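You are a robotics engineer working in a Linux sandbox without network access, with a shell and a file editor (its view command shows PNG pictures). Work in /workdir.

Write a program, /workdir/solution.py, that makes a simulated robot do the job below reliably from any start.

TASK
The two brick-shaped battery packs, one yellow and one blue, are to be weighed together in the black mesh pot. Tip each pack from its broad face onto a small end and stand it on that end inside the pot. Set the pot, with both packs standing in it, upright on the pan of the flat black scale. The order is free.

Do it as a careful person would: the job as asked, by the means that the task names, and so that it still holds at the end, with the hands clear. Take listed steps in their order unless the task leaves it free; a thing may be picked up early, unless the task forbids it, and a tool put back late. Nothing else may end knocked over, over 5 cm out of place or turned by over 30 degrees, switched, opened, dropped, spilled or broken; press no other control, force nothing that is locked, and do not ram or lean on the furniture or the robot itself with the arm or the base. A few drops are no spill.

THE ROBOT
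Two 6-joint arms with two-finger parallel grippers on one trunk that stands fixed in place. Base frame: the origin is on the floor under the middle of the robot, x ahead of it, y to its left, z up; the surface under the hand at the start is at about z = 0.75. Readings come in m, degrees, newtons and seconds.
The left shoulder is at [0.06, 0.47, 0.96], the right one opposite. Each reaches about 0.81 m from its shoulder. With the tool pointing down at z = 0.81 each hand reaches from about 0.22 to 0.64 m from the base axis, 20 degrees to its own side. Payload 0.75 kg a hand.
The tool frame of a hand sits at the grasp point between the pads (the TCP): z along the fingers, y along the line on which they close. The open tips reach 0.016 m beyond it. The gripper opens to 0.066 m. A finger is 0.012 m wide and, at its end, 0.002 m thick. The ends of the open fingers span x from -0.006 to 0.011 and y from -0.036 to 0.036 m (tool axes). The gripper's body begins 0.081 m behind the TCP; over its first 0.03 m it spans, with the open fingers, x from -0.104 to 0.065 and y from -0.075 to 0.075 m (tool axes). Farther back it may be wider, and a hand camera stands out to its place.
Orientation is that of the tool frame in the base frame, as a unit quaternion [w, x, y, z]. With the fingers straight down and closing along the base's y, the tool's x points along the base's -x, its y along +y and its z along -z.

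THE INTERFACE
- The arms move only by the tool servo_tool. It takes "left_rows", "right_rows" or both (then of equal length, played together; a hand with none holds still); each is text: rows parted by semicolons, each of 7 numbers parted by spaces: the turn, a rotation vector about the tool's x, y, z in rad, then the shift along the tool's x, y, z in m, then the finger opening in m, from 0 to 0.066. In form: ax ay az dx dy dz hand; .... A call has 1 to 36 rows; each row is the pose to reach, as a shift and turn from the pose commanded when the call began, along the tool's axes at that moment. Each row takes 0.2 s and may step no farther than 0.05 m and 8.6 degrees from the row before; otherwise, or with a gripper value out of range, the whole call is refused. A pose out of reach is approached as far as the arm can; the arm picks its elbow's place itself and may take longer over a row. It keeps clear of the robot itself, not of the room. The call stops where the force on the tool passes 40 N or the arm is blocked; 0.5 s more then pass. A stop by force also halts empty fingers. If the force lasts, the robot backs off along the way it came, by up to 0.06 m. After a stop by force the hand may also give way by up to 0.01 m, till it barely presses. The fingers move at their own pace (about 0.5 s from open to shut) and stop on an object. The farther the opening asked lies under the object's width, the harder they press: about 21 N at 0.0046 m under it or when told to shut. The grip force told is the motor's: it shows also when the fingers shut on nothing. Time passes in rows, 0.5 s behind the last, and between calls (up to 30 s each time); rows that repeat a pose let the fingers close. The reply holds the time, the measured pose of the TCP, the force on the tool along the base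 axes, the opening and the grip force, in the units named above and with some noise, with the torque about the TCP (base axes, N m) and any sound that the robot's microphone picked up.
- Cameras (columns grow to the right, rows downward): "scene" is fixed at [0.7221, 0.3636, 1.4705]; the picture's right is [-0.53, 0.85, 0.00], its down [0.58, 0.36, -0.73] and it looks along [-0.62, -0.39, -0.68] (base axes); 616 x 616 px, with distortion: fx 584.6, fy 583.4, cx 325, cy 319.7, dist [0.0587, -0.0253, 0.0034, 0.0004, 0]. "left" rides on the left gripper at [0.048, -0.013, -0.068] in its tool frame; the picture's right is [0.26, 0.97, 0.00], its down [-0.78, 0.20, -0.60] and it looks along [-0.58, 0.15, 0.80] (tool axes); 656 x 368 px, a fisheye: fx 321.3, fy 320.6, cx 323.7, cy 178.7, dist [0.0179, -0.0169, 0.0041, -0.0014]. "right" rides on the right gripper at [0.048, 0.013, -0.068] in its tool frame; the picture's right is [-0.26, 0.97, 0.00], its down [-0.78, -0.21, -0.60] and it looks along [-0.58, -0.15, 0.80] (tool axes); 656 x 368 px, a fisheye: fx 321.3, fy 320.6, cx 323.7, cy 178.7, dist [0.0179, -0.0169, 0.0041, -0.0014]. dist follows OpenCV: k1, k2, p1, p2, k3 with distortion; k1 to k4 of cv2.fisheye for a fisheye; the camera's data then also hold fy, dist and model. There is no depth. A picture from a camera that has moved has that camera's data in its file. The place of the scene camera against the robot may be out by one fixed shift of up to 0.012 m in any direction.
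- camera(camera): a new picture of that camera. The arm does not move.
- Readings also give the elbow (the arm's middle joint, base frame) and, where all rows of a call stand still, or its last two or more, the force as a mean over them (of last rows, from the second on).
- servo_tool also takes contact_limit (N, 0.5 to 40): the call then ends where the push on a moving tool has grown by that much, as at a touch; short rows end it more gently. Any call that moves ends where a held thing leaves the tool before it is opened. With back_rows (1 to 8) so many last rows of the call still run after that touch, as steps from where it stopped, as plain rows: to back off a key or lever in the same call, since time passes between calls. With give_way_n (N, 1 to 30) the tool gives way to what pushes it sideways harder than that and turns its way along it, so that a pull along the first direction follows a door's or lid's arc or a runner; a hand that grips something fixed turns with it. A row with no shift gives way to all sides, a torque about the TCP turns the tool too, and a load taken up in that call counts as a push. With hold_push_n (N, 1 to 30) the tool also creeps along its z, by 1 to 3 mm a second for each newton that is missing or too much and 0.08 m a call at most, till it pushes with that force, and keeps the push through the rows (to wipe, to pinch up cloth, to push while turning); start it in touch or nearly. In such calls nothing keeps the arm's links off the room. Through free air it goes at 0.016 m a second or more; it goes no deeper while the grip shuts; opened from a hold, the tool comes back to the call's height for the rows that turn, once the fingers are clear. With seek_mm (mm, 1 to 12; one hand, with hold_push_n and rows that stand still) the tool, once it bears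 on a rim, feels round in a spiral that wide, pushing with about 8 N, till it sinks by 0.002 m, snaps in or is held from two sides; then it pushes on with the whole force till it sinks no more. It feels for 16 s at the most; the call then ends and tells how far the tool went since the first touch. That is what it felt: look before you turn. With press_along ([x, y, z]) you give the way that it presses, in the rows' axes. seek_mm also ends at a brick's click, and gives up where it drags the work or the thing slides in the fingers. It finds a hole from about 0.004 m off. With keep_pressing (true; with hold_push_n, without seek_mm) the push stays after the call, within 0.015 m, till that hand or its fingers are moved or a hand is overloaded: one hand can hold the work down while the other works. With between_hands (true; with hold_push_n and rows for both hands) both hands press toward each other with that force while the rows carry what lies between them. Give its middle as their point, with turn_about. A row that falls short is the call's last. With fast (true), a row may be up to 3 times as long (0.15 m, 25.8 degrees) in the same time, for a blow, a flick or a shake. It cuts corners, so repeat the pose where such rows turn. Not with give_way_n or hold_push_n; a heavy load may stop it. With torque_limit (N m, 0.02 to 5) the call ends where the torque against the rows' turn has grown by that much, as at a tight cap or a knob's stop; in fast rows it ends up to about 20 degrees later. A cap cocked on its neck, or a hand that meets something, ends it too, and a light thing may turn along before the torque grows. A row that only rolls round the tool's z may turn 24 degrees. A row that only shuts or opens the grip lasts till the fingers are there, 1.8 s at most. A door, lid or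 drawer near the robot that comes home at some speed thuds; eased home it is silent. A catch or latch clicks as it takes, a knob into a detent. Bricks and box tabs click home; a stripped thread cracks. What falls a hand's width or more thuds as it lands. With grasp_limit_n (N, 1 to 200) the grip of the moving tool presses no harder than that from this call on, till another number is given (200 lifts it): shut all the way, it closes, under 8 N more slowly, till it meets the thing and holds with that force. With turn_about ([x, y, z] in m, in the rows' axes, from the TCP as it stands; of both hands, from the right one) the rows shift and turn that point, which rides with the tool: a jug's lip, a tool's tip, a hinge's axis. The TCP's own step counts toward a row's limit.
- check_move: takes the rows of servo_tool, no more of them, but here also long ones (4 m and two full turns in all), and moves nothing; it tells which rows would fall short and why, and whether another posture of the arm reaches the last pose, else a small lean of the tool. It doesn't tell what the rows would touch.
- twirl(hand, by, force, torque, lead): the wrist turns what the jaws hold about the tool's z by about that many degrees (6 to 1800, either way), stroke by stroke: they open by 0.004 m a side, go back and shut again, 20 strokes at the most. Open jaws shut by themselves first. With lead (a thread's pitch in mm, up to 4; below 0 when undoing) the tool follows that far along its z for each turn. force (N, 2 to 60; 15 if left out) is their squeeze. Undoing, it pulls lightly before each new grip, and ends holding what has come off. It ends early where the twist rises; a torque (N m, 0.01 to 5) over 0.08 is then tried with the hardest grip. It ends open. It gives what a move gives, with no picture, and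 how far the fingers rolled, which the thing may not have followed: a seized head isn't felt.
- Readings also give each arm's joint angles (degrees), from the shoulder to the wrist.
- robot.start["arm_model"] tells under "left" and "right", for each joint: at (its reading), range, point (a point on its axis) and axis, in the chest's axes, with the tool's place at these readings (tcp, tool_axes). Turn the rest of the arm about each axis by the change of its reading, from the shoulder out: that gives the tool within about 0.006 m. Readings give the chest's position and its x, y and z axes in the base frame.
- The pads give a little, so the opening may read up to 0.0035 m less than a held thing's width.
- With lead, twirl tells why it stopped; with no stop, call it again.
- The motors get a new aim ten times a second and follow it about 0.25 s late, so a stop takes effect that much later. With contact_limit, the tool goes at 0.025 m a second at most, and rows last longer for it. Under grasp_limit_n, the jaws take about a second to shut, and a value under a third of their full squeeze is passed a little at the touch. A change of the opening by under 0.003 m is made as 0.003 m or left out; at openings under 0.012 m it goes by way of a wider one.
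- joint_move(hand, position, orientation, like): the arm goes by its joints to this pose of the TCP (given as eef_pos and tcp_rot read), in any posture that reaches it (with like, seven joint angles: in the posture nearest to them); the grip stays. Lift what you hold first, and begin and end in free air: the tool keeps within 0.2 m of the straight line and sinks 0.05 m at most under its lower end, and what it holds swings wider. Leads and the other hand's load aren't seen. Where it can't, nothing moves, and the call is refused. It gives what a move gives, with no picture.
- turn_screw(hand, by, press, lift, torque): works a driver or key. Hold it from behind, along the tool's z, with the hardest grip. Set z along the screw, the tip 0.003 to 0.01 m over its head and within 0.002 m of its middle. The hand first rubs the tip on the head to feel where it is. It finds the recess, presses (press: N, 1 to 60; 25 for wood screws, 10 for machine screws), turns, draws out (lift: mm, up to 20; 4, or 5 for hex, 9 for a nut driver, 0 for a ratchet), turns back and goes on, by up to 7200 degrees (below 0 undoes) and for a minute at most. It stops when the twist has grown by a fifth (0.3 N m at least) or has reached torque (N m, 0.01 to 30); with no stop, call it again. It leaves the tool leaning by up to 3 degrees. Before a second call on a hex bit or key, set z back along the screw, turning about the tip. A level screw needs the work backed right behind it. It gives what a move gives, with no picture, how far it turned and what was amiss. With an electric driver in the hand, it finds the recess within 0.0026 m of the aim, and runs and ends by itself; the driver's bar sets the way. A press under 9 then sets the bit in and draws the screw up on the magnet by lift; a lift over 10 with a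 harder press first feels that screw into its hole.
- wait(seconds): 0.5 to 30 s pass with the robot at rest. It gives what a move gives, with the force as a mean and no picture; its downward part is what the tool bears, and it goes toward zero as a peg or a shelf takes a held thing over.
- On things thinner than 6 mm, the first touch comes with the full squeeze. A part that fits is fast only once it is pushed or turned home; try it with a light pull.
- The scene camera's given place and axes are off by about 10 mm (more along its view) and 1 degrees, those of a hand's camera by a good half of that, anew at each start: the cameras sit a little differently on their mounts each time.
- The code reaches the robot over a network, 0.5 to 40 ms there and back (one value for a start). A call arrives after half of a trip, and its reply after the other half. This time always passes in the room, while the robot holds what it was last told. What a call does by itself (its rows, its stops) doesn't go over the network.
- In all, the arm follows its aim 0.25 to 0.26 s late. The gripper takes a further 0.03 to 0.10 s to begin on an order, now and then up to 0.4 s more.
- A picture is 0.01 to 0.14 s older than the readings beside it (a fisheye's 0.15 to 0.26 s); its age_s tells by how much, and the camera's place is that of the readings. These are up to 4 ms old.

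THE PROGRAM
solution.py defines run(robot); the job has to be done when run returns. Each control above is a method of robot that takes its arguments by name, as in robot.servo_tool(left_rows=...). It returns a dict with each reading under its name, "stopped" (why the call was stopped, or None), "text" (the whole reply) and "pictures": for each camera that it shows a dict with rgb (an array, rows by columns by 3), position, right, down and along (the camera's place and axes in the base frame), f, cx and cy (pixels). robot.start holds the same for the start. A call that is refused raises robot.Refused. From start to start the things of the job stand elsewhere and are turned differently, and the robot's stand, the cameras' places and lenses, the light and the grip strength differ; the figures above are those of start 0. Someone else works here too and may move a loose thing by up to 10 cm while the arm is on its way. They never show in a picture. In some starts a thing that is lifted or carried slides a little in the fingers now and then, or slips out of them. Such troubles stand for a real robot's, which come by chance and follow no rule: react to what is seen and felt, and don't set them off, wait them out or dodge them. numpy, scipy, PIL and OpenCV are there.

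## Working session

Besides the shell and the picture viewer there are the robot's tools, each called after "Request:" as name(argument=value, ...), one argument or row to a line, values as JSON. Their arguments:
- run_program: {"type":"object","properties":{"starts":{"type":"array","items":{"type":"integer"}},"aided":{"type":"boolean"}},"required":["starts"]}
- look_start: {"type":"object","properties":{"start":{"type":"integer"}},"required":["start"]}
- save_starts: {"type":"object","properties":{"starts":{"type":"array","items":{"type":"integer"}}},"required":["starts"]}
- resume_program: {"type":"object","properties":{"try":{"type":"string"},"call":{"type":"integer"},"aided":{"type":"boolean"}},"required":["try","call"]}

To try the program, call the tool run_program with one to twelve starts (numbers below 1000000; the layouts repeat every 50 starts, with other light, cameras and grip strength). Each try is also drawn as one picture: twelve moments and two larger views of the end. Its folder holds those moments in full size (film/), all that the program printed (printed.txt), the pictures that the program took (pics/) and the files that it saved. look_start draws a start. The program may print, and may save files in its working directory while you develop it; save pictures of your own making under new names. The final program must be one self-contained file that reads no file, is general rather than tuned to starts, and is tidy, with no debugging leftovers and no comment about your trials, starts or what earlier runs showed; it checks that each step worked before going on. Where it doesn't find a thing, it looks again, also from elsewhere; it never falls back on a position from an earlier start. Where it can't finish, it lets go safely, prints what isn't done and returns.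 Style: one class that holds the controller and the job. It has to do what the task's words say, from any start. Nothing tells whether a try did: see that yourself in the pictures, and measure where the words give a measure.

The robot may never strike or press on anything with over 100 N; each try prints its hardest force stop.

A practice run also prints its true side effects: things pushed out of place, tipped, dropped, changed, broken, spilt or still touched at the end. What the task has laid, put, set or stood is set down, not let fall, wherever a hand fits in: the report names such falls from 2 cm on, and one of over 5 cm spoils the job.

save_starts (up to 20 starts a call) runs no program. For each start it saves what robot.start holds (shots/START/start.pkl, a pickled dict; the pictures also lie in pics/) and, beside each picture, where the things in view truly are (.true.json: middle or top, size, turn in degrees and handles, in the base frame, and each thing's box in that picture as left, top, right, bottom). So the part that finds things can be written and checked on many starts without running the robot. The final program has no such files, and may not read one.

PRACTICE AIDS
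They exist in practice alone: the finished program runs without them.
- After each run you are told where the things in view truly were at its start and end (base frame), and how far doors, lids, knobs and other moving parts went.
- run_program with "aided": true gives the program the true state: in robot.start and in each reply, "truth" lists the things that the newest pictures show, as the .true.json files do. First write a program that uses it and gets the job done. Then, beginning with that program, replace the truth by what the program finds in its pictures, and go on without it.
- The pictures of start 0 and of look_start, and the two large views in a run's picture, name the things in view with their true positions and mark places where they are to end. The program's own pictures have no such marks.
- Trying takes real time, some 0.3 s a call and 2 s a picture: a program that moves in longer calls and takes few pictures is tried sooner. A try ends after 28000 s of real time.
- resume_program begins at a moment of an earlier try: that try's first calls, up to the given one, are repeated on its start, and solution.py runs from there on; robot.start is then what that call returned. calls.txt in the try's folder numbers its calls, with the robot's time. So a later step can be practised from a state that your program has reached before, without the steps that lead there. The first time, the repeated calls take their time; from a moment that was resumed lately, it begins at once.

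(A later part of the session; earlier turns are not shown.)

Request:
run_program(
  starts=[30,31,32,33,34,35,36,37,38,39],
)

```text
start 30: the program ran to its end; ended at 1535 s after 815 calls; force stops 0; side effects: none; picture: runs/025_start30/film.png
truly, at the start (base frame, m): yellow battery pack middle [0.58, -0.26, 0.76], turned 52.0 degrees; pen pot top [0.551, 0.225, 0.754], turned -25.0 degrees; blue battery pack middle [0.38, 0.278, 0.76], turned 92.0 degrees; pen pot middle [0.551, 0.225, 0.799], turned -25.0 degrees; parts scale pan top [0.518, -0.07, 0.768], turned -90.0 degrees; parts scale tare button middle [0.414, -0.125, 0.769], slid to -0.0 (shut 0.0, open 0.002); parts scale middle [0.5, -0.07, 0.759], turned -90.0 degrees; brushless motor middle [0.648, 0.218, 0.762], turned -70.0 degrees; brushless motor middle [0.662, 0.169, 0.762], turned -25.0 degrees; orange propeller middle [0.655, 0.075, 0.753], turned -62.0 degrees; brushless motor middle [0.699, 0.216, 0.762], turned 60.0 degrees; brushless motor middle [0.681, 0.124, 0.762], turned -170.0 degrees
truly, at the end (base frame, m): yellow battery pack middle [0.58, -0.26, 0.76], turned 52.0 degrees; pen pot top [0.427, 0.08, 0.754], turned -43.0 degrees; blue battery pack middle [0.38, 0.278, 0.76], turned 92.0 degrees; pen pot middle [0.427, 0.08, 0.799], turned -43.0 degrees; parts scale pan top [0.518, -0.07, 0.768], turned -90.0 degrees; parts scale tare button middle [0.414, -0.125, 0.769], slid to -0.0 (shut 0.0, open 0.002); vented cover middle [0.519, 0.721, 0.796], turned -90.0 degrees; drone frame middle [0.515, 0.737, 0.78], turned -90.0 degrees
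truly, parts that move: parts scale tare button slides from 0 (shut) to 2 (open) mm: -0 at the start, -0 to -0 on the way, -0 at the end; printer door turns from 0 (shut) to 115 (open) degrees: 0 at the start, 0 to 0 on the way, 0 at the end; throttle dial turns from 0 (shut) to 180 (open) degrees: 0 at the start, 0 to 0 on the way, 0 at the end; keypad point key slides from 0 (shut) to 1 (open) mm: -0 at the start, -0 to -0 on the way, -0 at the end; keypad zero key slides from 0 (shut) to 1 (open) mm: -0 at the start, -0 to -0 on the way, -0 at the end; keypad three key slides from 0 (shut) to 1 (open) mm: -0 at the start, -0 to -0 on the way, -0 at the end; keypad enter key slides from 0 (shut) to 1 (open) mm: -0 at the start, -0 to -0 on the way, -0 at the end; right arrow key slides from 0 (shut) to 1 (open) mm: -0 at the start, -0 to -0 on the way, -0 at the end
Not done: the pot is not in its place; the blue is not in its place; the yellow is not in its place.

start 31: the program ran to its end; ended at 404 s after 199 calls; force stops 0; side effects: none; picture: runs/025_start31/film.png
truly, at the start (base frame, m): yellow battery pack middle [0.457, -0.428, 0.76], turned -55.0 degrees; pen pot top [0.248, 0.095, 0.754], turned -52.0 degrees; blue battery pack middle [0.302, 0.346, 0.76], turned -135.0 degrees; pen pot middle [0.248, 0.095, 0.799], turned -52.0 degrees; parts scale pan top [0.368, -0.12, 0.768], turned -90.0 degrees; parts scale tare button middle [0.264, -0.175, 0.769], slid to -0.0 (shut 0.0, open 0.002); parts scale middle [0.35, -0.12, 0.759], turned -90.0 degrees; brushless motor middle [0.499, 0.168, 0.762], turned -70.0 degrees; brushless motor middle [0.512, 0.119, 0.762], turned -25.0 degrees; orange propeller middle [0.505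, 0.025, 0.753], turned -62.0 degrees; brushless motor middle [0.531, 0.074, 0.762], turned -170.0 degrees; brushless motor middle [0.549, 0.166, 0.762], turned 60.0 degrees; orange propeller middle [0.523, -0.023, 0.753], turned 13.0 degrees; usb stick middle [0.593, -0.005, 0.754], turned -75.0 degrees; steel parts dish middle [0.638, 0.1, 0.771], turned -90.0 degrees; insulating tape middle [0.632, 0.275, 0.759], turned -90.0 degrees
truly, at the end (base frame, m): yellow battery pack middle [0.385, -0.128, 0.807], turned -147.0 degrees; pen pot top [0.371, -0.116, 0.772], turned -70.0 degrees; blue battery pack middle [0.359, -0.105, 0.807], turned -147.0 degrees; pen pot middle [0.371, -0.116, 0.817], turned -70.0 degrees; parts scale pan top [0.368, -0.12, 0.768], turned -90.0 degrees; vented cover middle [0.369, 0.67, 0.796], turned -90.0 degrees; drone frame middle [0.365, 0.687, 0.78], turned -90.0 degrees; parts scale tare button middle [0.264, -0.175, 0.769], slid to -0.0 (shut 0.0, open 0.002); keypad zero key middle [0.573, 0.447, 0.755], slid to -0.0 (shut 0.0, open 0.001); right arrow key middle [0.572, 0.481, 0.755], slid to -0.0 (shut 0.0, open 0.001); keypad point key middle [0.574, 0.419, 0.755], slid to -0.0 (shut 0.0, open 0.001); keypad enter key middle [0.584, 0.401, 0.756], slid to -0.0 (shut 0.0, open 0.001); keypad two key middle [0.591, 0.439, 0.756], slid to -0.0 (shut 0.0, open 0.001); keypad three key middle [0.592, 0.42, 0.756], slid to -0.0 (shut 0.0, open 0.001); parts scale middle [0.35, -0.12, 0.759], turned -90.0 degrees; keypad plus key middle [0.611, 0.402, 0.757], slid to -0.0 (shut 0.0, open 0.001)
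truly, parts that move: parts scale tare button slides from 0 (shut) to 2 (open) mm: -0 at the start, -0 to -0 on the way, -0 at the end; keypad enter key slides from 0 (shut) to 1 (open) mm: -0 at the start, -0 to -0 on the way, -0 at the end; mouse menu button slides from 0 (shut) to 1 (open) mm: -0 at the start, -0 to -0 on the way, -0 at the end; throttle dial turns from 0 (shut) to 180 (open) degrees: 0 at the start, 0 to 0 on the way, 0 at the end; printer door turns from 0 (shut) to 115 (open) degrees: 0 at the start, 0 to 0 on the way, 0 at the end; alcohol spray trigger turns from 0 (shut) to 20 (open) degrees: -0 at the start, -0 to -0 on the way, -0 at the end; keypad point key slides from 0 (shut) to 1 (open) mm: -0 at the start, -0 to -0 on the way, -0 at the end; keypad zero key slides from 0 (shut) to 1 (open) mm: -0 at the start, -0 to -0 on the way, -0 at the end
Setback: the pot has been moved
Done.

start 32: the program ran to its end; ended at 410 s after 204 calls; force stops 0; side effects: none; picture: runs/025_start32/film.png
truly, at the start (base frame, m): yellow battery pack middle [0.471, -0.271, 0.76], turned -102.0 degrees; pen pot top [0.327, 0.061, 0.754], turned 168.0 degrees; blue battery pack middle [0.239, 0.295, 0.76], turned -122.0 degrees; pen pot middle [0.327, 0.061, 0.799], turned 168.0 degrees; parts scale pan top [0.368, -0.12, 0.768], turned -90.0 degrees; parts scale middle [0.35, -0.12, 0.759], turned -90.0 degrees; parts scale tare button middle [0.264, -0.175, 0.769], slid to -0.0 (shut 0.0, open 0.002); brushless motor middle [0.499, 0.168, 0.762], turned -70.0 degrees; brushless motor middle [0.512, 0.119, 0.762], turned -25.0 degrees; orange propeller middle [0.523, -0.023, 0.753], turned 13.0 degrees; orange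 propeller middle [0.505, 0.025, 0.753], turned -62.0 degrees; brushless motor middle [0.549, 0.166, 0.762], turned 60.0 degrees; brushless motor middle [0.531, 0.074, 0.762], turned -170.0 degrees; usb stick middle [0.593, -0.005, 0.754], turned -75.0 degrees; steel parts dish middle [0.638, 0.1, 0.771], turned -90.0 degrees; insulating tape middle [0.632, 0.275, 0.759], turned -90.0 degrees
truly, at the end (base frame, m): yellow battery pack middle [0.355, -0.104, 0.807], turned -82.0 degrees; pen pot top [0.368, -0.116, 0.772], turned 160.0 degrees; blue battery pack middle [0.383, -0.128, 0.807], turned 98.0 degrees; pen pot middle [0.368, -0.116, 0.817], turned 160.0 degrees; parts scale pan top [0.368, -0.12, 0.768], turned -90.0 degrees; parts scale tare button middle [0.264, -0.175, 0.769], slid to -0.0 (shut 0.0, open 0.002); keypad zero key middle [0.573, 0.447, 0.755], slid to -0.0 (shut 0.0, open 0.001); keypad point key middle [0.574, 0.419, 0.755], slid to -0.0 (shut 0.0, open 0.001); keypad enter key middle [0.584, 0.401, 0.756], slid to -0.0 (shut 0.0, open 0.001); keypad two key middle [0.591, 0.439, 0.756], slid to -0.0 (shut 0.0, open 0.001); keypad three key middle [0.592, 0.42, 0.756], slid to -0.0 (shut 0.0, open 0.001); parts scale middle [0.35, -0.12, 0.759], turned -90.0 degrees; wireless mouse middle [0.614, 0.357, 0.765], turned -87.0 degrees; brushless motor middle [0.499, 0.168, 0.762], turned -70.0 degrees; wireless keyboard middle [0.612, 0.598, 0.755], turned -88.0 degrees
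truly, parts that move: parts scale tare button slides from 0 (shut) to 2 (open) mm: -0 at the start, -0 to -0 on the way, -0 at the end; mouse menu button slides from 0 (shut) to 1 (open) mm: -0 at the start, -0 to -0 on the way, -0 at the end; keypad enter key slides from 0 (shut) to 1 (open) mm: -0 at the start, -0 to -0 on the way, -0 at the end; throttle dial turns from 0 (shut) to 180 (open) degrees: 0 at the start, 0 to 0 on the way, 0 at the end; printer door turns from 0 (shut) to 115 (open) degrees: 0 at the start, 0 to 0 on the way, 0 at the end; keypad point key slides from 0 (shut) to 1 (open) mm: -0 at the start, -0 to -0 on the way, -0 at the end; keypad zero key slides from 0 (shut) to 1 (open) mm: -0 at the start, -0 to -0 on the way, -0 at the end; keypad three key slides from 0 (shut) to 1 (open) mm: -0 at the start, -0 to -0 on the way, -0 at the end
Done.

start 33: the program ran to its end; ended at 399 s after 203 calls; force stops 0; side effects: none; picture: runs/025_start33/film.png
truly, at the start (base frame, m): yellow battery pack middle [0.462, -0.42, 0.76], turned -138.0 degrees; pen pot top [0.329, 0.064, 0.754], turned -97.0 degrees; blue battery pack middle [0.252, 0.164, 0.76], turned -36.0 degrees; pen pot middle [0.329, 0.064, 0.799], turned -97.0 degrees; parts scale pan top [0.368, -0.17, 0.768], turned -90.0 degrees; parts scale middle [0.35, -0.17, 0.759], turned -90.0 degrees; parts scale tare button middle [0.264, -0.225, 0.769], slid to -0.0 (shut 0.0, open 0.002); orange propeller middle [0.523, -0.073, 0.753], turned 13.0 degrees; orange propeller middle [0.505, -0.025, 0.753], turned -62.0 degrees; usb stick middle [0.593, -0.055, 0.754], turned -75.0 degrees; brushless motor middle [0.531, 0.024, 0.762], turned -170.0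 degrees; brushless motor middle [0.499, 0.118, 0.762], turned -70.0 degrees; brushless motor middle [0.512, 0.069, 0.762], turned -25.0 degrees; throttle dial middle [0.682, -0.276, 0.787], turned to 0.0 degrees (shut 0.0, open 180.0); brushless motor middle [0.549, 0.116, 0.762], turned 60.0 degrees; alcohol spray trigger middle [0.754, -0.065, 0.93], turned to -0.0 degrees (shut 0.0, open 20.0)
truly, at the end (base frame, m): yellow battery pack middle [0.38, -0.183, 0.807], turned -174.0 degrees; pen pot top [0.368, -0.171, 0.772], turned -109.0 degrees; blue battery pack middle [0.356, -0.157, 0.807], turned 6.0 degrees; pen pot middle [0.368, -0.171, 0.817], turned -109.0 degrees; parts scale pan top [0.368, -0.17, 0.768], turned -90.0 degrees; parts scale tare button middle [0.264, -0.225, 0.769], slid to -0.0 (shut 0.0, open 0.002); parts scale middle [0.35, -0.17, 0.759], turned -90.0 degrees; brushless motor middle [0.499, 0.118, 0.762], turned -70.0 degrees
truly, parts that move: parts scale tare button slides from 0 (shut) to 2 (open) mm: -0 at the start, -0 to -0 on the way, -0 at the end; throttle dial turns from 0 (shut) to 180 (open) degrees: 0 at the start, 0 to 0 on the way, 0 at the end; alcohol spray trigger turns from 0 (shut) to 20 (open) degrees: -0 at the start, -0 to -0 on the way, -0 at the end; keypad enter key slides from 0 (shut) to 1 (open) mm: -0 at the start, -0 to -0 on the way, -0 at the end; keypad point key slides from 0 (shut) to 1 (open) mm: -0 at the start, -0 to -0 on the way, -0 at the end; mouse menu button slides from 0 (shut) to 1 (open) mm: -0 at the start, -0 to -0 on the way, -0 at the end; mouse main button slides from 0 (shut) to 1 (open) mm: -0 at the start, -0 to -0 on the way, -0 at the end; printer door turns from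 0 (shut) to 115 (open) degrees: 0 at the start, 0 to 0 on the way, 0 at the end
Done.

start 34: the program ran to its end; ended at 402 s after 198 calls; force stops 0; side effects: none; picture: runs/025_start34/film.png
truly, at the start (base frame, m): yellow battery pack middle [0.316, -0.291, 0.76], turned -59.0 degrees; pen pot top [0.277, 0.175, 0.754], turned 15.0 degrees; blue battery pack middle [0.247, 0.385, 0.76], turned -23.0 degrees; pen pot middle [0.277, 0.175, 0.799], turned 15.0 degrees; parts scale pan top [0.368, -0.07, 0.768], turned -90.0 degrees; parts scale middle [0.35, -0.07, 0.759], turned -90.0 degrees; parts scale tare button middle [0.264, -0.125, 0.769], slid to -0.0 (shut 0.0, open 0.002); brushless motor middle [0.499, 0.218, 0.762], turned -70.0 degrees; orange propeller middle [0.523, 0.027, 0.753], turned 13.0 degrees; orange propeller middle [0.505, 0.075, 0.753], turned -62.0 degrees; brushless motor middle [0.549, 0.216, 0.762], turned 60.0 degrees; brushless motor middle [0.512, 0.169, 0.762], turned -25.0 degrees; wireless mouse middle [0.614, 0.407, 0.765], turned -87.0 degrees; brushless motor middle [0.531, 0.124, 0.762], turned -170.0 degrees; keypad enter key middle [0.584, 0.451, 0.756], slid to -0.0 (shut 0.0, open 0.001); keypad point key middle [0.574, 0.469, 0.755], slid to -0.0 (shut 0.0, open 0.001)
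truly, at the end (base frame, m): yellow battery pack middle [0.386, -0.075, 0.807], turned 124.0 degrees; pen pot top [0.37, -0.067, 0.772], turned 16.0 degrees; blue battery pack middle [0.355, -0.057, 0.807], turned 124.0 degrees; pen pot middle [0.37, -0.067, 0.817], turned 16.0 degrees; parts scale pan top [0.368, -0.07, 0.768], turned -90.0 degrees; parts scale tare button middle [0.264, -0.125, 0.769], slid to -0.0 (shut 0.0, open 0.002); brushless motor middle [0.499, 0.218, 0.762], turned -70.0 degrees; wireless mouse middle [0.614, 0.407, 0.765], turned -87.0 degrees; brushless motor middle [0.512, 0.169, 0.762], turned -25.0 degrees; brushless motor middle [0.549, 0.216, 0.762], turned 60.0 degrees; mouse main button middle [0.639, 0.421, 0.768], slid to -0.0 (shut 0.0, open 0.001); mouse menu button middle [0.641, 0.397, 0.767], slid to -0.0 (shut 0.0, open 0.001); parts scale middle [0.35, -0.07, 0.759], turned -90.0 degrees; printer door middle [0.695, -0.572, 0.915], turned to 0.0 degrees (shut 0.0, open 115.0); insulating tape middle [0.632, 0.325, 0.759], turned -90.0 degrees; pliers middle [0.583, -0.678, 0.758], turned -22.0 degrees
truly, parts that move: parts scale tare button slides from 0 (shut) to 2 (open) mm: -0 at the start, -0 to -0 on the way, -0 at the end; keypad enter key slides from 0 (shut) to 1 (open) mm: -0 at the start, -0 to -0 on the way, -0 at the end; keypad point key slides from 0 (shut) to 1 (open) mm: -0 at the start, -0 to -0 on the way, -0 at the end; printer door turns from 0 (shut) to 115 (open) degrees: 0 at the start, 0 to 0 on the way, 0 at the end; throttle dial turns from 0 (shut) to 180 (open) degrees: 0 at the start, 0 to 0 on the way, 0 at the end; alcohol spray trigger turns from 0 (shut) to 20 (open) degrees: -0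 at the start, -0 to -0 on the way, -0 at the end; keypad zero key slides from 0 (shut) to 1 (open) mm: -0 at the start, -0 to -0 on the way, -0 at the end; keypad three key slides from 0 (shut) to 1 (open) mm: -0 at the start, -0 to -0 on the way, -0 at the end
Done.

start 35: the program ran to its end; ended at 2139 s after 1105 calls; force stops 0; side effects: none; picture: runs/025_start35/film.png
truly, at the start (base frame, m): yellow battery pack middle [0.358, -0.357, 0.76], turned -152.0 degrees; pen pot top [0.282, 0.139, 0.754], turned -161.0 degrees; blue battery pack middle [0.327, 0.276, 0.76], turned 118.0 degrees; pen pot middle [0.282, 0.139, 0.799], turned -161.0 degrees; parts scale pan top [0.368, -0.07, 0.768], turned -90.0 degrees; parts scale middle [0.35, -0.07, 0.759], turned -90.0 degrees; parts scale tare button middle [0.264, -0.125, 0.769], slid to -0.0 (shut 0.0, open 0.002); orange propeller middle [0.523, 0.027, 0.753], turned 13.0 degrees; orange propeller middle [0.505, 0.075, 0.753], turned -62.0 degrees; usb stick middle [0.593, 0.045, 0.754], turned -75.0 degrees; brushless motor middle [0.531, 0.124, 0.762], turned -170.0 degrees; brushless motor middle [0.512, 0.169, 0.762], turned -25.0 degrees; brushless motor middle [0.499, 0.218, 0.762], turned -70.0 degrees; throttle dial middle [0.682, -0.176, 0.787], turned to 0.0 degrees (shut 0.0, open 180.0); brushless motor middle [0.549, 0.216, 0.762], turned 60.0 degrees; alcohol spray trigger middle [0.754, 0.035, 0.93], turned to -0.0 degrees (shut 0.0, open 20.0)
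truly, at the end (base frame, m): yellow battery pack middle [0.358, -0.357, 0.76], turned -152.0 degrees; pen pot top [0.282, 0.139, 0.754], turned -161.0 degrees; blue battery pack middle [0.327, 0.276, 0.76], turned 118.0 degrees; pen pot middle [0.282, 0.139, 0.799], turned -161.0 degrees; parts scale pan top [0.368, -0.07, 0.768], turned -90.0 degrees; vented cover middle [0.369, 0.72, 0.796], turned -90.0 degrees; drone frame middle [0.365, 0.737, 0.78], turned -90.0 degrees; parts scale tare button middle [0.264, -0.125, 0.769], slid to -0.0 (shut 0.0, open 0.002); keypad point key middle [0.574, 0.469, 0.755], slid to -0.0 (shut 0.0, open 0.001); keypad zero key middle [0.573, 0.497, 0.755], slid to -0.0 (shut 0.0, open 0.001); brushless motor middle [0.499, 0.218, 0.762], turned -70.0 degrees; keypad enter key middle [0.584, 0.451, 0.756], slid to -0.0 (shut 0.0, open 0.001); right arrow key middle [0.572, 0.531, 0.755], slid to -0.0 (shut 0.0, open 0.001); down arrow key middle [0.571, 0.55, 0.755], slid to -0.0 (shut 0.0, open 0.001); keypad three key middle [0.592, 0.47, 0.756], slid to -0.0 (shut 0.0, open 0.001); keypad two key middle [0.592, 0.489, 0.756], slid to -0.0 (shut 0.0, open 0.001)
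truly, parts that move: parts scale tare button slides from 0 (shut) to 2 (open) mm: -0 at the start, -0 to -0 on the way, -0 at the end; throttle dial turns from 0 (shut) to 180 (open) degrees: 0 at the start, 0 to 0 on the way, 0 at the end; alcohol spray trigger turns from 0 (shut) to 20 (open) degrees: -0 at the start, -0 to -0 on the way, -0 at the end; printer door turns from 0 (shut) to 115 (open) degrees: 0 at the start, 0 to 0 on the way, 0 at the end; keypad point key slides from 0 (shut) to 1 (open) mm: -0 at the start, -0 to -0 on the way, -0 at the end; keypad enter key slides from 0 (shut) to 1 (open) mm: -0 at the start, -0 to -0 on the way, -0 at the end; keypad zero key slides from 0 (shut) to 1 (open) mm: -0 at the start, -0 to -0 on the way, -0 at the end; keypad three key slides from 0 (shut) to 1 (open) mm: -0 at the start, -0 to -0 on the way, -0 at the end
Setback: the yellow is not to be seen
Setback: the yellow is not to be seen
Setback: the yellow is not to be seen
Setback: the yellow is not to be seen
Setback: the yellow is not to be seen
Setback: the yellow is not to be seen
Setback: the yellow is not to be seen
Setback: the yellow is not to be seen
Setback: the yellow is not to be seen
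Setback: the yellow is not to be seen
Setback: the yellow is not to be seen
Setback: the yellow is not to be seen
Setback: the yellow is not to be seen
Not done: the pot is not in its place; the blue is not in its place; the yellow is not in its place.

start 36: the program ran to its end; ended at 405 s after 203 calls; force stops 0; side effects: none; picture: runs/025_start36/film.png
truly, at the start (base frame, m): yellow battery pack middle [0.284, -0.385, 0.76], turned 43.0 degrees; pen pot top [0.356, 0.009, 0.754], turned -48.0 degrees; blue battery pack middle [0.349, 0.135, 0.76], turned -84.0 degrees; pen pot middle [0.356, 0.009, 0.799], turned -48.0 degrees; parts scale pan top [0.368, -0.17, 0.768], turned -90.0 degrees; parts scale tare button middle [0.264, -0.225, 0.769], slid to -0.0 (shut 0.0, open 0.002); parts scale middle [0.35, -0.17, 0.759], turned -90.0 degrees; brushless motor middle [0.512, 0.069, 0.762], turned -25.0 degrees; brushless motor middle [0.499, 0.118, 0.762], turned -70.0 degrees; orange propeller middle [0.505, -0.025, 0.753], turned -62.0 degrees; brushless motor middle [0.531, 0.024, 0.762], turned -170.0 degrees; brushless motor middle [0.549, 0.116, 0.762], turned 60.0 degrees; orange propeller middle [0.523, -0.073, 0.753], turned 13.0 degrees; usb stick middle [0.593, -0.055, 0.754], turned -75.0 degrees; throttle dial middle [0.682, -0.276, 0.787], turned to 0.0 degrees (shut 0.0, open 180.0); steel parts dish middle [0.638, 0.05, 0.771], turned -90.0 degrees
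truly, at the end (base frame, m): yellow battery pack middle [0.384, -0.184, 0.807], turned 30.0 degrees; pen pot top [0.371, -0.169, 0.772], turned -65.0 degrees; blue battery pack middle [0.359, -0.157, 0.807], turned 30.0 degrees; pen pot middle [0.371, -0.169, 0.817], turned -65.0 degrees; parts scale pan top [0.368, -0.17, 0.768], turned -90.0 degrees; parts scale tare button middle [0.264, -0.225, 0.769], slid to -0.0 (shut 0.0, open 0.002); parts scale middle [0.35, -0.17, 0.759], turned -90.0 degrees; brushless motor middle [0.499, 0.118, 0.762], turned -70.0 degrees
truly, parts that move: parts scale tare button slides from 0 (shut) to 2 (open) mm: -0 at the start, -0 to -0 on the way, -0 at the end; throttle dial turns from 0 (shut) to 180 (open) degrees: 0 at the start, 0 to 0 on the way, 0 at the end; mouse menu button slides from 0 (shut) to 1 (open) mm: -0 at the start, -0 to -0 on the way, -0 at the end; keypad enter key slides from 0 (shut) to 1 (open) mm: -0 at the start, -0 to -0 on the way, -0 at the end; keypad point key slides from 0 (shut) to 1 (open) mm: -0 at the start, -0 to -0 on the way, -0 at the end; mouse main button slides from 0 (shut) to 1 (open) mm: -0 at the start, -0 to -0 on the way, -0 at the end; printer door turns from 0 (shut) to 115 (open) degrees: 0 at the start, 0 to 0 on the way, 0 at the end; keypad zero key slides from 0 (shut) to 1 (open) mm: -0 at the start, -0 to -0 on the way, -0 at the end
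Setback: the blue has been moved
Done.

start 37: the program ran to its end; ended at 385 s after 190 calls; force stops 0; side effects: none; picture: runs/025_start37/film.png
truly, at the start (base frame, m): yellow battery pack middle [0.382, -0.278, 0.76], turned -21.0 degrees; pen pot top [0.354, 0.238, 0.754], turned 85.0 degrees; blue battery pack middle [0.438, 0.332, 0.76], turned 70.0 degrees; pen pot middle [0.354, 0.238, 0.799], turned 85.0 degrees; parts scale pan top [0.368, -0.07, 0.768], turned -90.0 degrees; parts scale tare button middle [0.264, -0.125, 0.769], slid to -0.0 (shut 0.0, open 0.002); parts scale middle [0.35, -0.07, 0.759], turned -90.0 degrees; brushless motor middle [0.499, 0.218, 0.762], turned -70.0 degrees; brushless motor middle [0.512, 0.169, 0.762], turned -25.0 degrees; brushless motor middle [0.549, 0.216, 0.762], turned 60.0 degrees; brushless motor middle [0.531, 0.124, 0.762], turned -170.0 degrees; orange propeller middle [0.505, 0.075, 0.753], turned -62.0 degrees; orange propeller middle [0.523, 0.027, 0.753], turned 13.0 degrees; steel parts dish middle [0.638, 0.15, 0.771], turned -90.0 degrees; insulating tape middle [0.632, 0.325, 0.759], turned -90.0 degrees; usb stick middle [0.593, 0.045, 0.754], turned -75.0 degrees
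truly, at the end (base frame, m): yellow battery pack middle [0.383, -0.08, 0.807], turned 121.0 degrees; pen pot top [0.37, -0.07, 0.772], turned 20.0 degrees; blue battery pack middle [0.357, -0.055, 0.807], turned -59.0 degrees; pen pot middle [0.37, -0.07, 0.817], turned 20.0 degrees; parts scale pan top [0.368, -0.07, 0.768], turned -90.0 degrees; vented cover middle [0.369, 0.72, 0.796], turned -90.0 degrees; drone frame middle [0.365, 0.737, 0.78], turned -90.0 degrees; keypad point key middle [0.574, 0.469, 0.755], slid to -0.0 (shut 0.0, open 0.001); parts scale tare button middle [0.264, -0.125, 0.769], slid to -0.0 (shut 0.0, open 0.002); brushless motor middle [0.499, 0.218, 0.762], turned -70.0 degrees; keypad zero key middle [0.573, 0.497, 0.755], slid to -0.0 (shut 0.0, open 0.001); keypad enter key middle [0.584, 0.451, 0.756], slid to -0.0 (shut 0.0, open 0.001); right arrow key middle [0.572, 0.531, 0.755], slid to -0.0 (shut 0.0, open 0.001); down arrow key middle [0.571, 0.55, 0.755], slid to -0.0 (shut 0.0, open 0.001); keypad three key middle [0.592, 0.47, 0.756], slid to -0.0 (shut 0.0, open 0.001); keypad two key middle [0.592, 0.489, 0.756], slid to -0.0 (shut 0.0, open 0.001)
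truly, parts that move: parts scale tare button slides from 0 (shut) to 2 (open) mm: -0 at the start, -0 to -0 on the way, -0 at the end; printer door turns from 0 (shut) to 115 (open) degrees: 0 at the start, 0 to 0 on the way, 0 at the end; throttle dial turns from 0 (shut) to 180 (open) degrees: 0 at the start, 0 to 0 on the way, 0 at the end; charger start button slides from 0 (shut) to 2 (open) mm: -0 at the start, -0 to -0 on the way, -0 at the end; alcohol spray trigger turns from 0 (shut) to 20 (open) degrees: -0 at the start, -0 to -0 on the way, -0 at the end; keypad point key slides from 0 (shut) to 1 (open) mm: -0 at the start, -0 to -0 on the way, -0 at the end; keypad enter key slides from 0 (shut) to 1 (open) mm: -0 at the start, -0 to -0 on the way, -0 at the end; keypad zero key slides from 0 (shut) to 1 (open) mm: -0 at the start, -0 to -0 on the way, -0 at the end
Done.

start 38: the program ran to its end; ended at 397 s after 202 calls; force stops 0; side effects: none; picture: runs/025_start38/film.png
truly, at the start (base frame, m): yellow battery pack middle [0.319, -0.432, 0.76], turned -136.0 degrees; pen pot top [0.324, 0.025, 0.754], turned 7.0 degrees; blue battery pack middle [0.415, 0.329, 0.76], turned 38.0 degrees; pen pot middle [0.324, 0.025, 0.799], turned 7.0 degrees; parts scale pan top [0.368, -0.17, 0.768], turned -90.0 degrees; parts scale middle [0.35, -0.17, 0.759], turned -90.0 degrees; parts scale tare button middle [0.264, -0.225, 0.769], slid to -0.0 (shut 0.0, open 0.002); brushless motor middle [0.499, 0.118, 0.762], turned -70.0 degrees; brushless motor middle [0.512, 0.069, 0.762], turned -25.0 degrees; orange propeller middle [0.523, -0.073, 0.753], turned 13.0 degrees; brushless motor middle [0.549, 0.116, 0.762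], turned 60.0 degrees; orange propeller middle [0.505, -0.025, 0.753], turned -62.0 degrees; brushless motor middle [0.531, 0.024, 0.762], turned -170.0 degrees; usb stick middle [0.593, -0.055, 0.754], turned -75.0 degrees; throttle dial middle [0.682, -0.276, 0.787], turned to 0.0 degrees (shut 0.0, open 180.0); steel parts dish middle [0.638, 0.05, 0.771], turned -90.0 degrees
truly, at the end (base frame, m): yellow battery pack middle [0.355, -0.156, 0.807], turned -73.0 degrees; pen pot top [0.368, -0.169, 0.772], turned -8.0 degrees; blue battery pack middle [0.379, -0.182, 0.807], turned -73.0 degrees; pen pot middle [0.368, -0.169, 0.817], turned -8.0 degrees; parts scale pan top [0.368, -0.17, 0.768], turned -90.0 degrees; vented cover middle [0.369, 0.62, 0.796], turned -90.0 degrees; drone frame middle [0.365, 0.637, 0.78], turned -90.0 degrees; parts scale tare button middle [0.264, -0.225, 0.769], slid to -0.0 (shut 0.0, open 0.002); parts scale middle [0.35, -0.17, 0.759], turned -90.0 degrees; down arrow key middle [0.571, 0.45, 0.755], slid to -0.0 (shut 0.0, open 0.001); left arrow key middle [0.57, 0.468, 0.755], slid to -0.0 (shut 0.0, open 0.001); right arrow key middle [0.572, 0.431, 0.755], slid to -0.0 (shut 0.0, open 0.001); right control key middle [0.569, 0.498, 0.755], slid to -0.0 (shut 0.0, open 0.001); keypad zero key middle [0.573, 0.397, 0.755], slid to -0.0 (shut 0.0, open 0.001); keypad point key middle [0.574, 0.369, 0.755], slid to -0.0 (shut 0.0, open 0.001); keypad two key middle [0.591, 0.389, 0.756], slid to -0.0 (shut 0.0, open 0.001)
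truly, parts that move: parts scale tare button slides from 0 (shut) to 2 (open) mm: -0 at the start, -0 to -0 on the way, -0 at the end; throttle dial turns from 0 (shut) to 180 (open) degrees: 0 at the start, 0 to 0 on the way, 0 at the end; keypad point key slides from 0 (shut) to 1 (open) mm: -0 at the start, -0 to -0 on the way, -0 at the end; keypad zero key slides from 0 (shut) to 1 (open) mm: -0 at the start, -0 to -0 on the way, -0 at the end; keypad enter key slides from 0 (shut) to 1 (open) mm: -0 at the start, -0 to -0 on the way, -0 at the end; mouse menu button slides from 0 (shut) to 1 (open) mm: -0 at the start, -0 to -0 on the way, -0 at the end; printer door turns from 0 (shut) to 115 (open) degrees: 0 at the start, 0 to 0 on the way, 0 at the end; keypad three key slides from 0 (shut) to 1 (open) mm: -0 at the start, -0 to -0 on the way, -0 at the end
Done.

start 39: the program ran to its end; ended at 397 s after 195 calls; force stops 0; side effects: none; picture: runs/025_start39/film.png
truly, at the start (base frame, m): yellow battery pack middle [0.339, -0.312, 0.76], turned 1.0 degrees; pen pot top [0.361, 0.09, 0.754], turned 100.0 degrees; blue battery pack middle [0.431, 0.349, 0.76], turned -73.0 degrees; pen pot middle [0.361, 0.09, 0.799], turned 100.0 degrees; parts scale pan top [0.368, -0.12, 0.768], turned -90.0 degrees; parts scale middle [0.35, -0.12, 0.759], turned -90.0 degrees; parts scale tare button middle [0.264, -0.175, 0.769], slid to -0.0 (shut 0.0, open 0.002); brushless motor middle [0.499, 0.168, 0.762], turned -70.0 degrees; brushless motor middle [0.512, 0.119, 0.762], turned -25.0 degrees; orange propeller middle [0.523, -0.023, 0.753], turned 13.0 degrees; brushless motor middle [0.549, 0.166, 0.762], turned 60.0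 degrees; orange propeller middle [0.505, 0.025, 0.753], turned -62.0 degrees; brushless motor middle [0.531, 0.074, 0.762], turned -170.0 degrees; usb stick middle [0.593, -0.005, 0.754], turned -75.0 degrees; insulating tape middle [0.632, 0.275, 0.759], turned -90.0 degrees; wireless mouse middle [0.614, 0.357, 0.765], turned -87.0 degrees
truly, at the end (base frame, m): yellow battery pack middle [0.389, -0.132, 0.807], turned 172.0 degrees; pen pot top [0.375, -0.125, 0.772], turned 63.0 degrees; blue battery pack middle [0.357, -0.115, 0.807], turned 172.0 degrees; pen pot middle [0.375, -0.125, 0.817], turned 63.0 degrees; parts scale pan top [0.368, -0.12, 0.768], turned -90.0 degrees; vented cover middle [0.369, 0.67, 0.796], turned -90.0 degrees; drone frame middle [0.365, 0.687, 0.78], turned -90.0 degrees; parts scale tare button middle [0.264, -0.175, 0.769], slid to -0.0 (shut 0.0, open 0.002); keypad zero key middle [0.573, 0.447, 0.755], slid to -0.0 (shut 0.0, open 0.001); keypad point key middle [0.574, 0.419, 0.755], slid to -0.0 (shut 0.0, open 0.001); right arrow key middle [0.572, 0.481, 0.755], slid to -0.0 (shut 0.0, open 0.001); down arrow key middle [0.571, 0.5, 0.755], slid to -0.0 (shut 0.0, open 0.001); left arrow key middle [0.571, 0.518, 0.755], slid to -0.0 (shut 0.0, open 0.001); keypad enter key middle [0.584, 0.401, 0.756], slid to -0.0 (shut 0.0, open 0.001); right control key middle [0.569, 0.548, 0.755], slid to -0.0 (shut 0.0, open 0.001); keypad one key middle [0.591, 0.457, 0.756], slid to -0.0 (shut 0.0, open 0.001)
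truly, parts that move: parts scale tare button slides from 0 (shut) to 2 (open) mm: -0 at the start, -0 to -0 on the way, -0 at the end; keypad enter key slides from 0 (shut) to 1 (open) mm: -0 at the start, -0 to -0 on the way, -0 at the end; mouse menu button slides from 0 (shut) to 1 (open) mm: -0 at the start, -0 to -0 on the way, -0 at the end; throttle dial turns from 0 (shut) to 180 (open) degrees: 0 at the start, 0 to 0 on the way, 0 at the end; printer door turns from 0 (shut) to 115 (open) degrees: 0 at the start, 0 to 0 on the way, 0 at the end; alcohol spray trigger turns from 0 (shut) to 20 (open) degrees: -0 at the start, -0 to -0 on the way, -0 at the end; keypad point key slides from 0 (shut) to 1 (open) mm: -0 at the start, -0 to -0 on the way, -0 at the end; keypad zero key slides from 0 (shut) to 1 (open) mm: -0 at the start, -0 to -0 on the way, -0 at the end
Done.
```

```bash
cd /workdir; ls runs/025_start35/pics | head -8; ls runs/025_start35/pics | wc -l; cat runs/025_start30/printed.txt | head; head -c 600 runs/025_start30/calls.txt; ls shots | tr '\n' ' '
```

```text
000_left.json
000_left.png
000_right.json
000_right.png
000_scene.json
000_scene.png
002_left.json
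002_left.png
1462
Not done: the pot is not in its place; the blue is not in its place; the yellow is not in its place.
1 4.2 s servo_tool
2 4.2 s camera
3 4.2 s camera
4 11.6 s servo_tool
5 11.6 s camera
6 11.7 s camera
7 16.0 s servo_tool
8 16.1 s camera
9 16.1 s camera
10 20.5 s servo_tool
11 20.5 s camera
12 20.5 s camera
13 26.9 s servo_tool
14 26.9 s camera
15 26.9 s camera
16 31.5 s servo_tool
17 31.5 s camera
18 31.6 s camera
19 35.3 s servo_tool
20 35.3 s camera
21 35.4 s camera
22 38.7 s servo_tool
23 38.8 s camera
24 38.8 s camera
25 42.8 s servo_tool
26 42.8 s camera
27 42.8 s camera
28 47.0 s servo_tool
29 47.0 s camera
30 47.0 s camera
31 52.6 s servo_tool
32 52.6 s camera
33 52.6 s camera
34 56.80 1 10 11 12 13 14 15 16 17 18 19 2 20 21 22 23 24 25 26 27 28 29 3 4 5 6 7 8 9 
```

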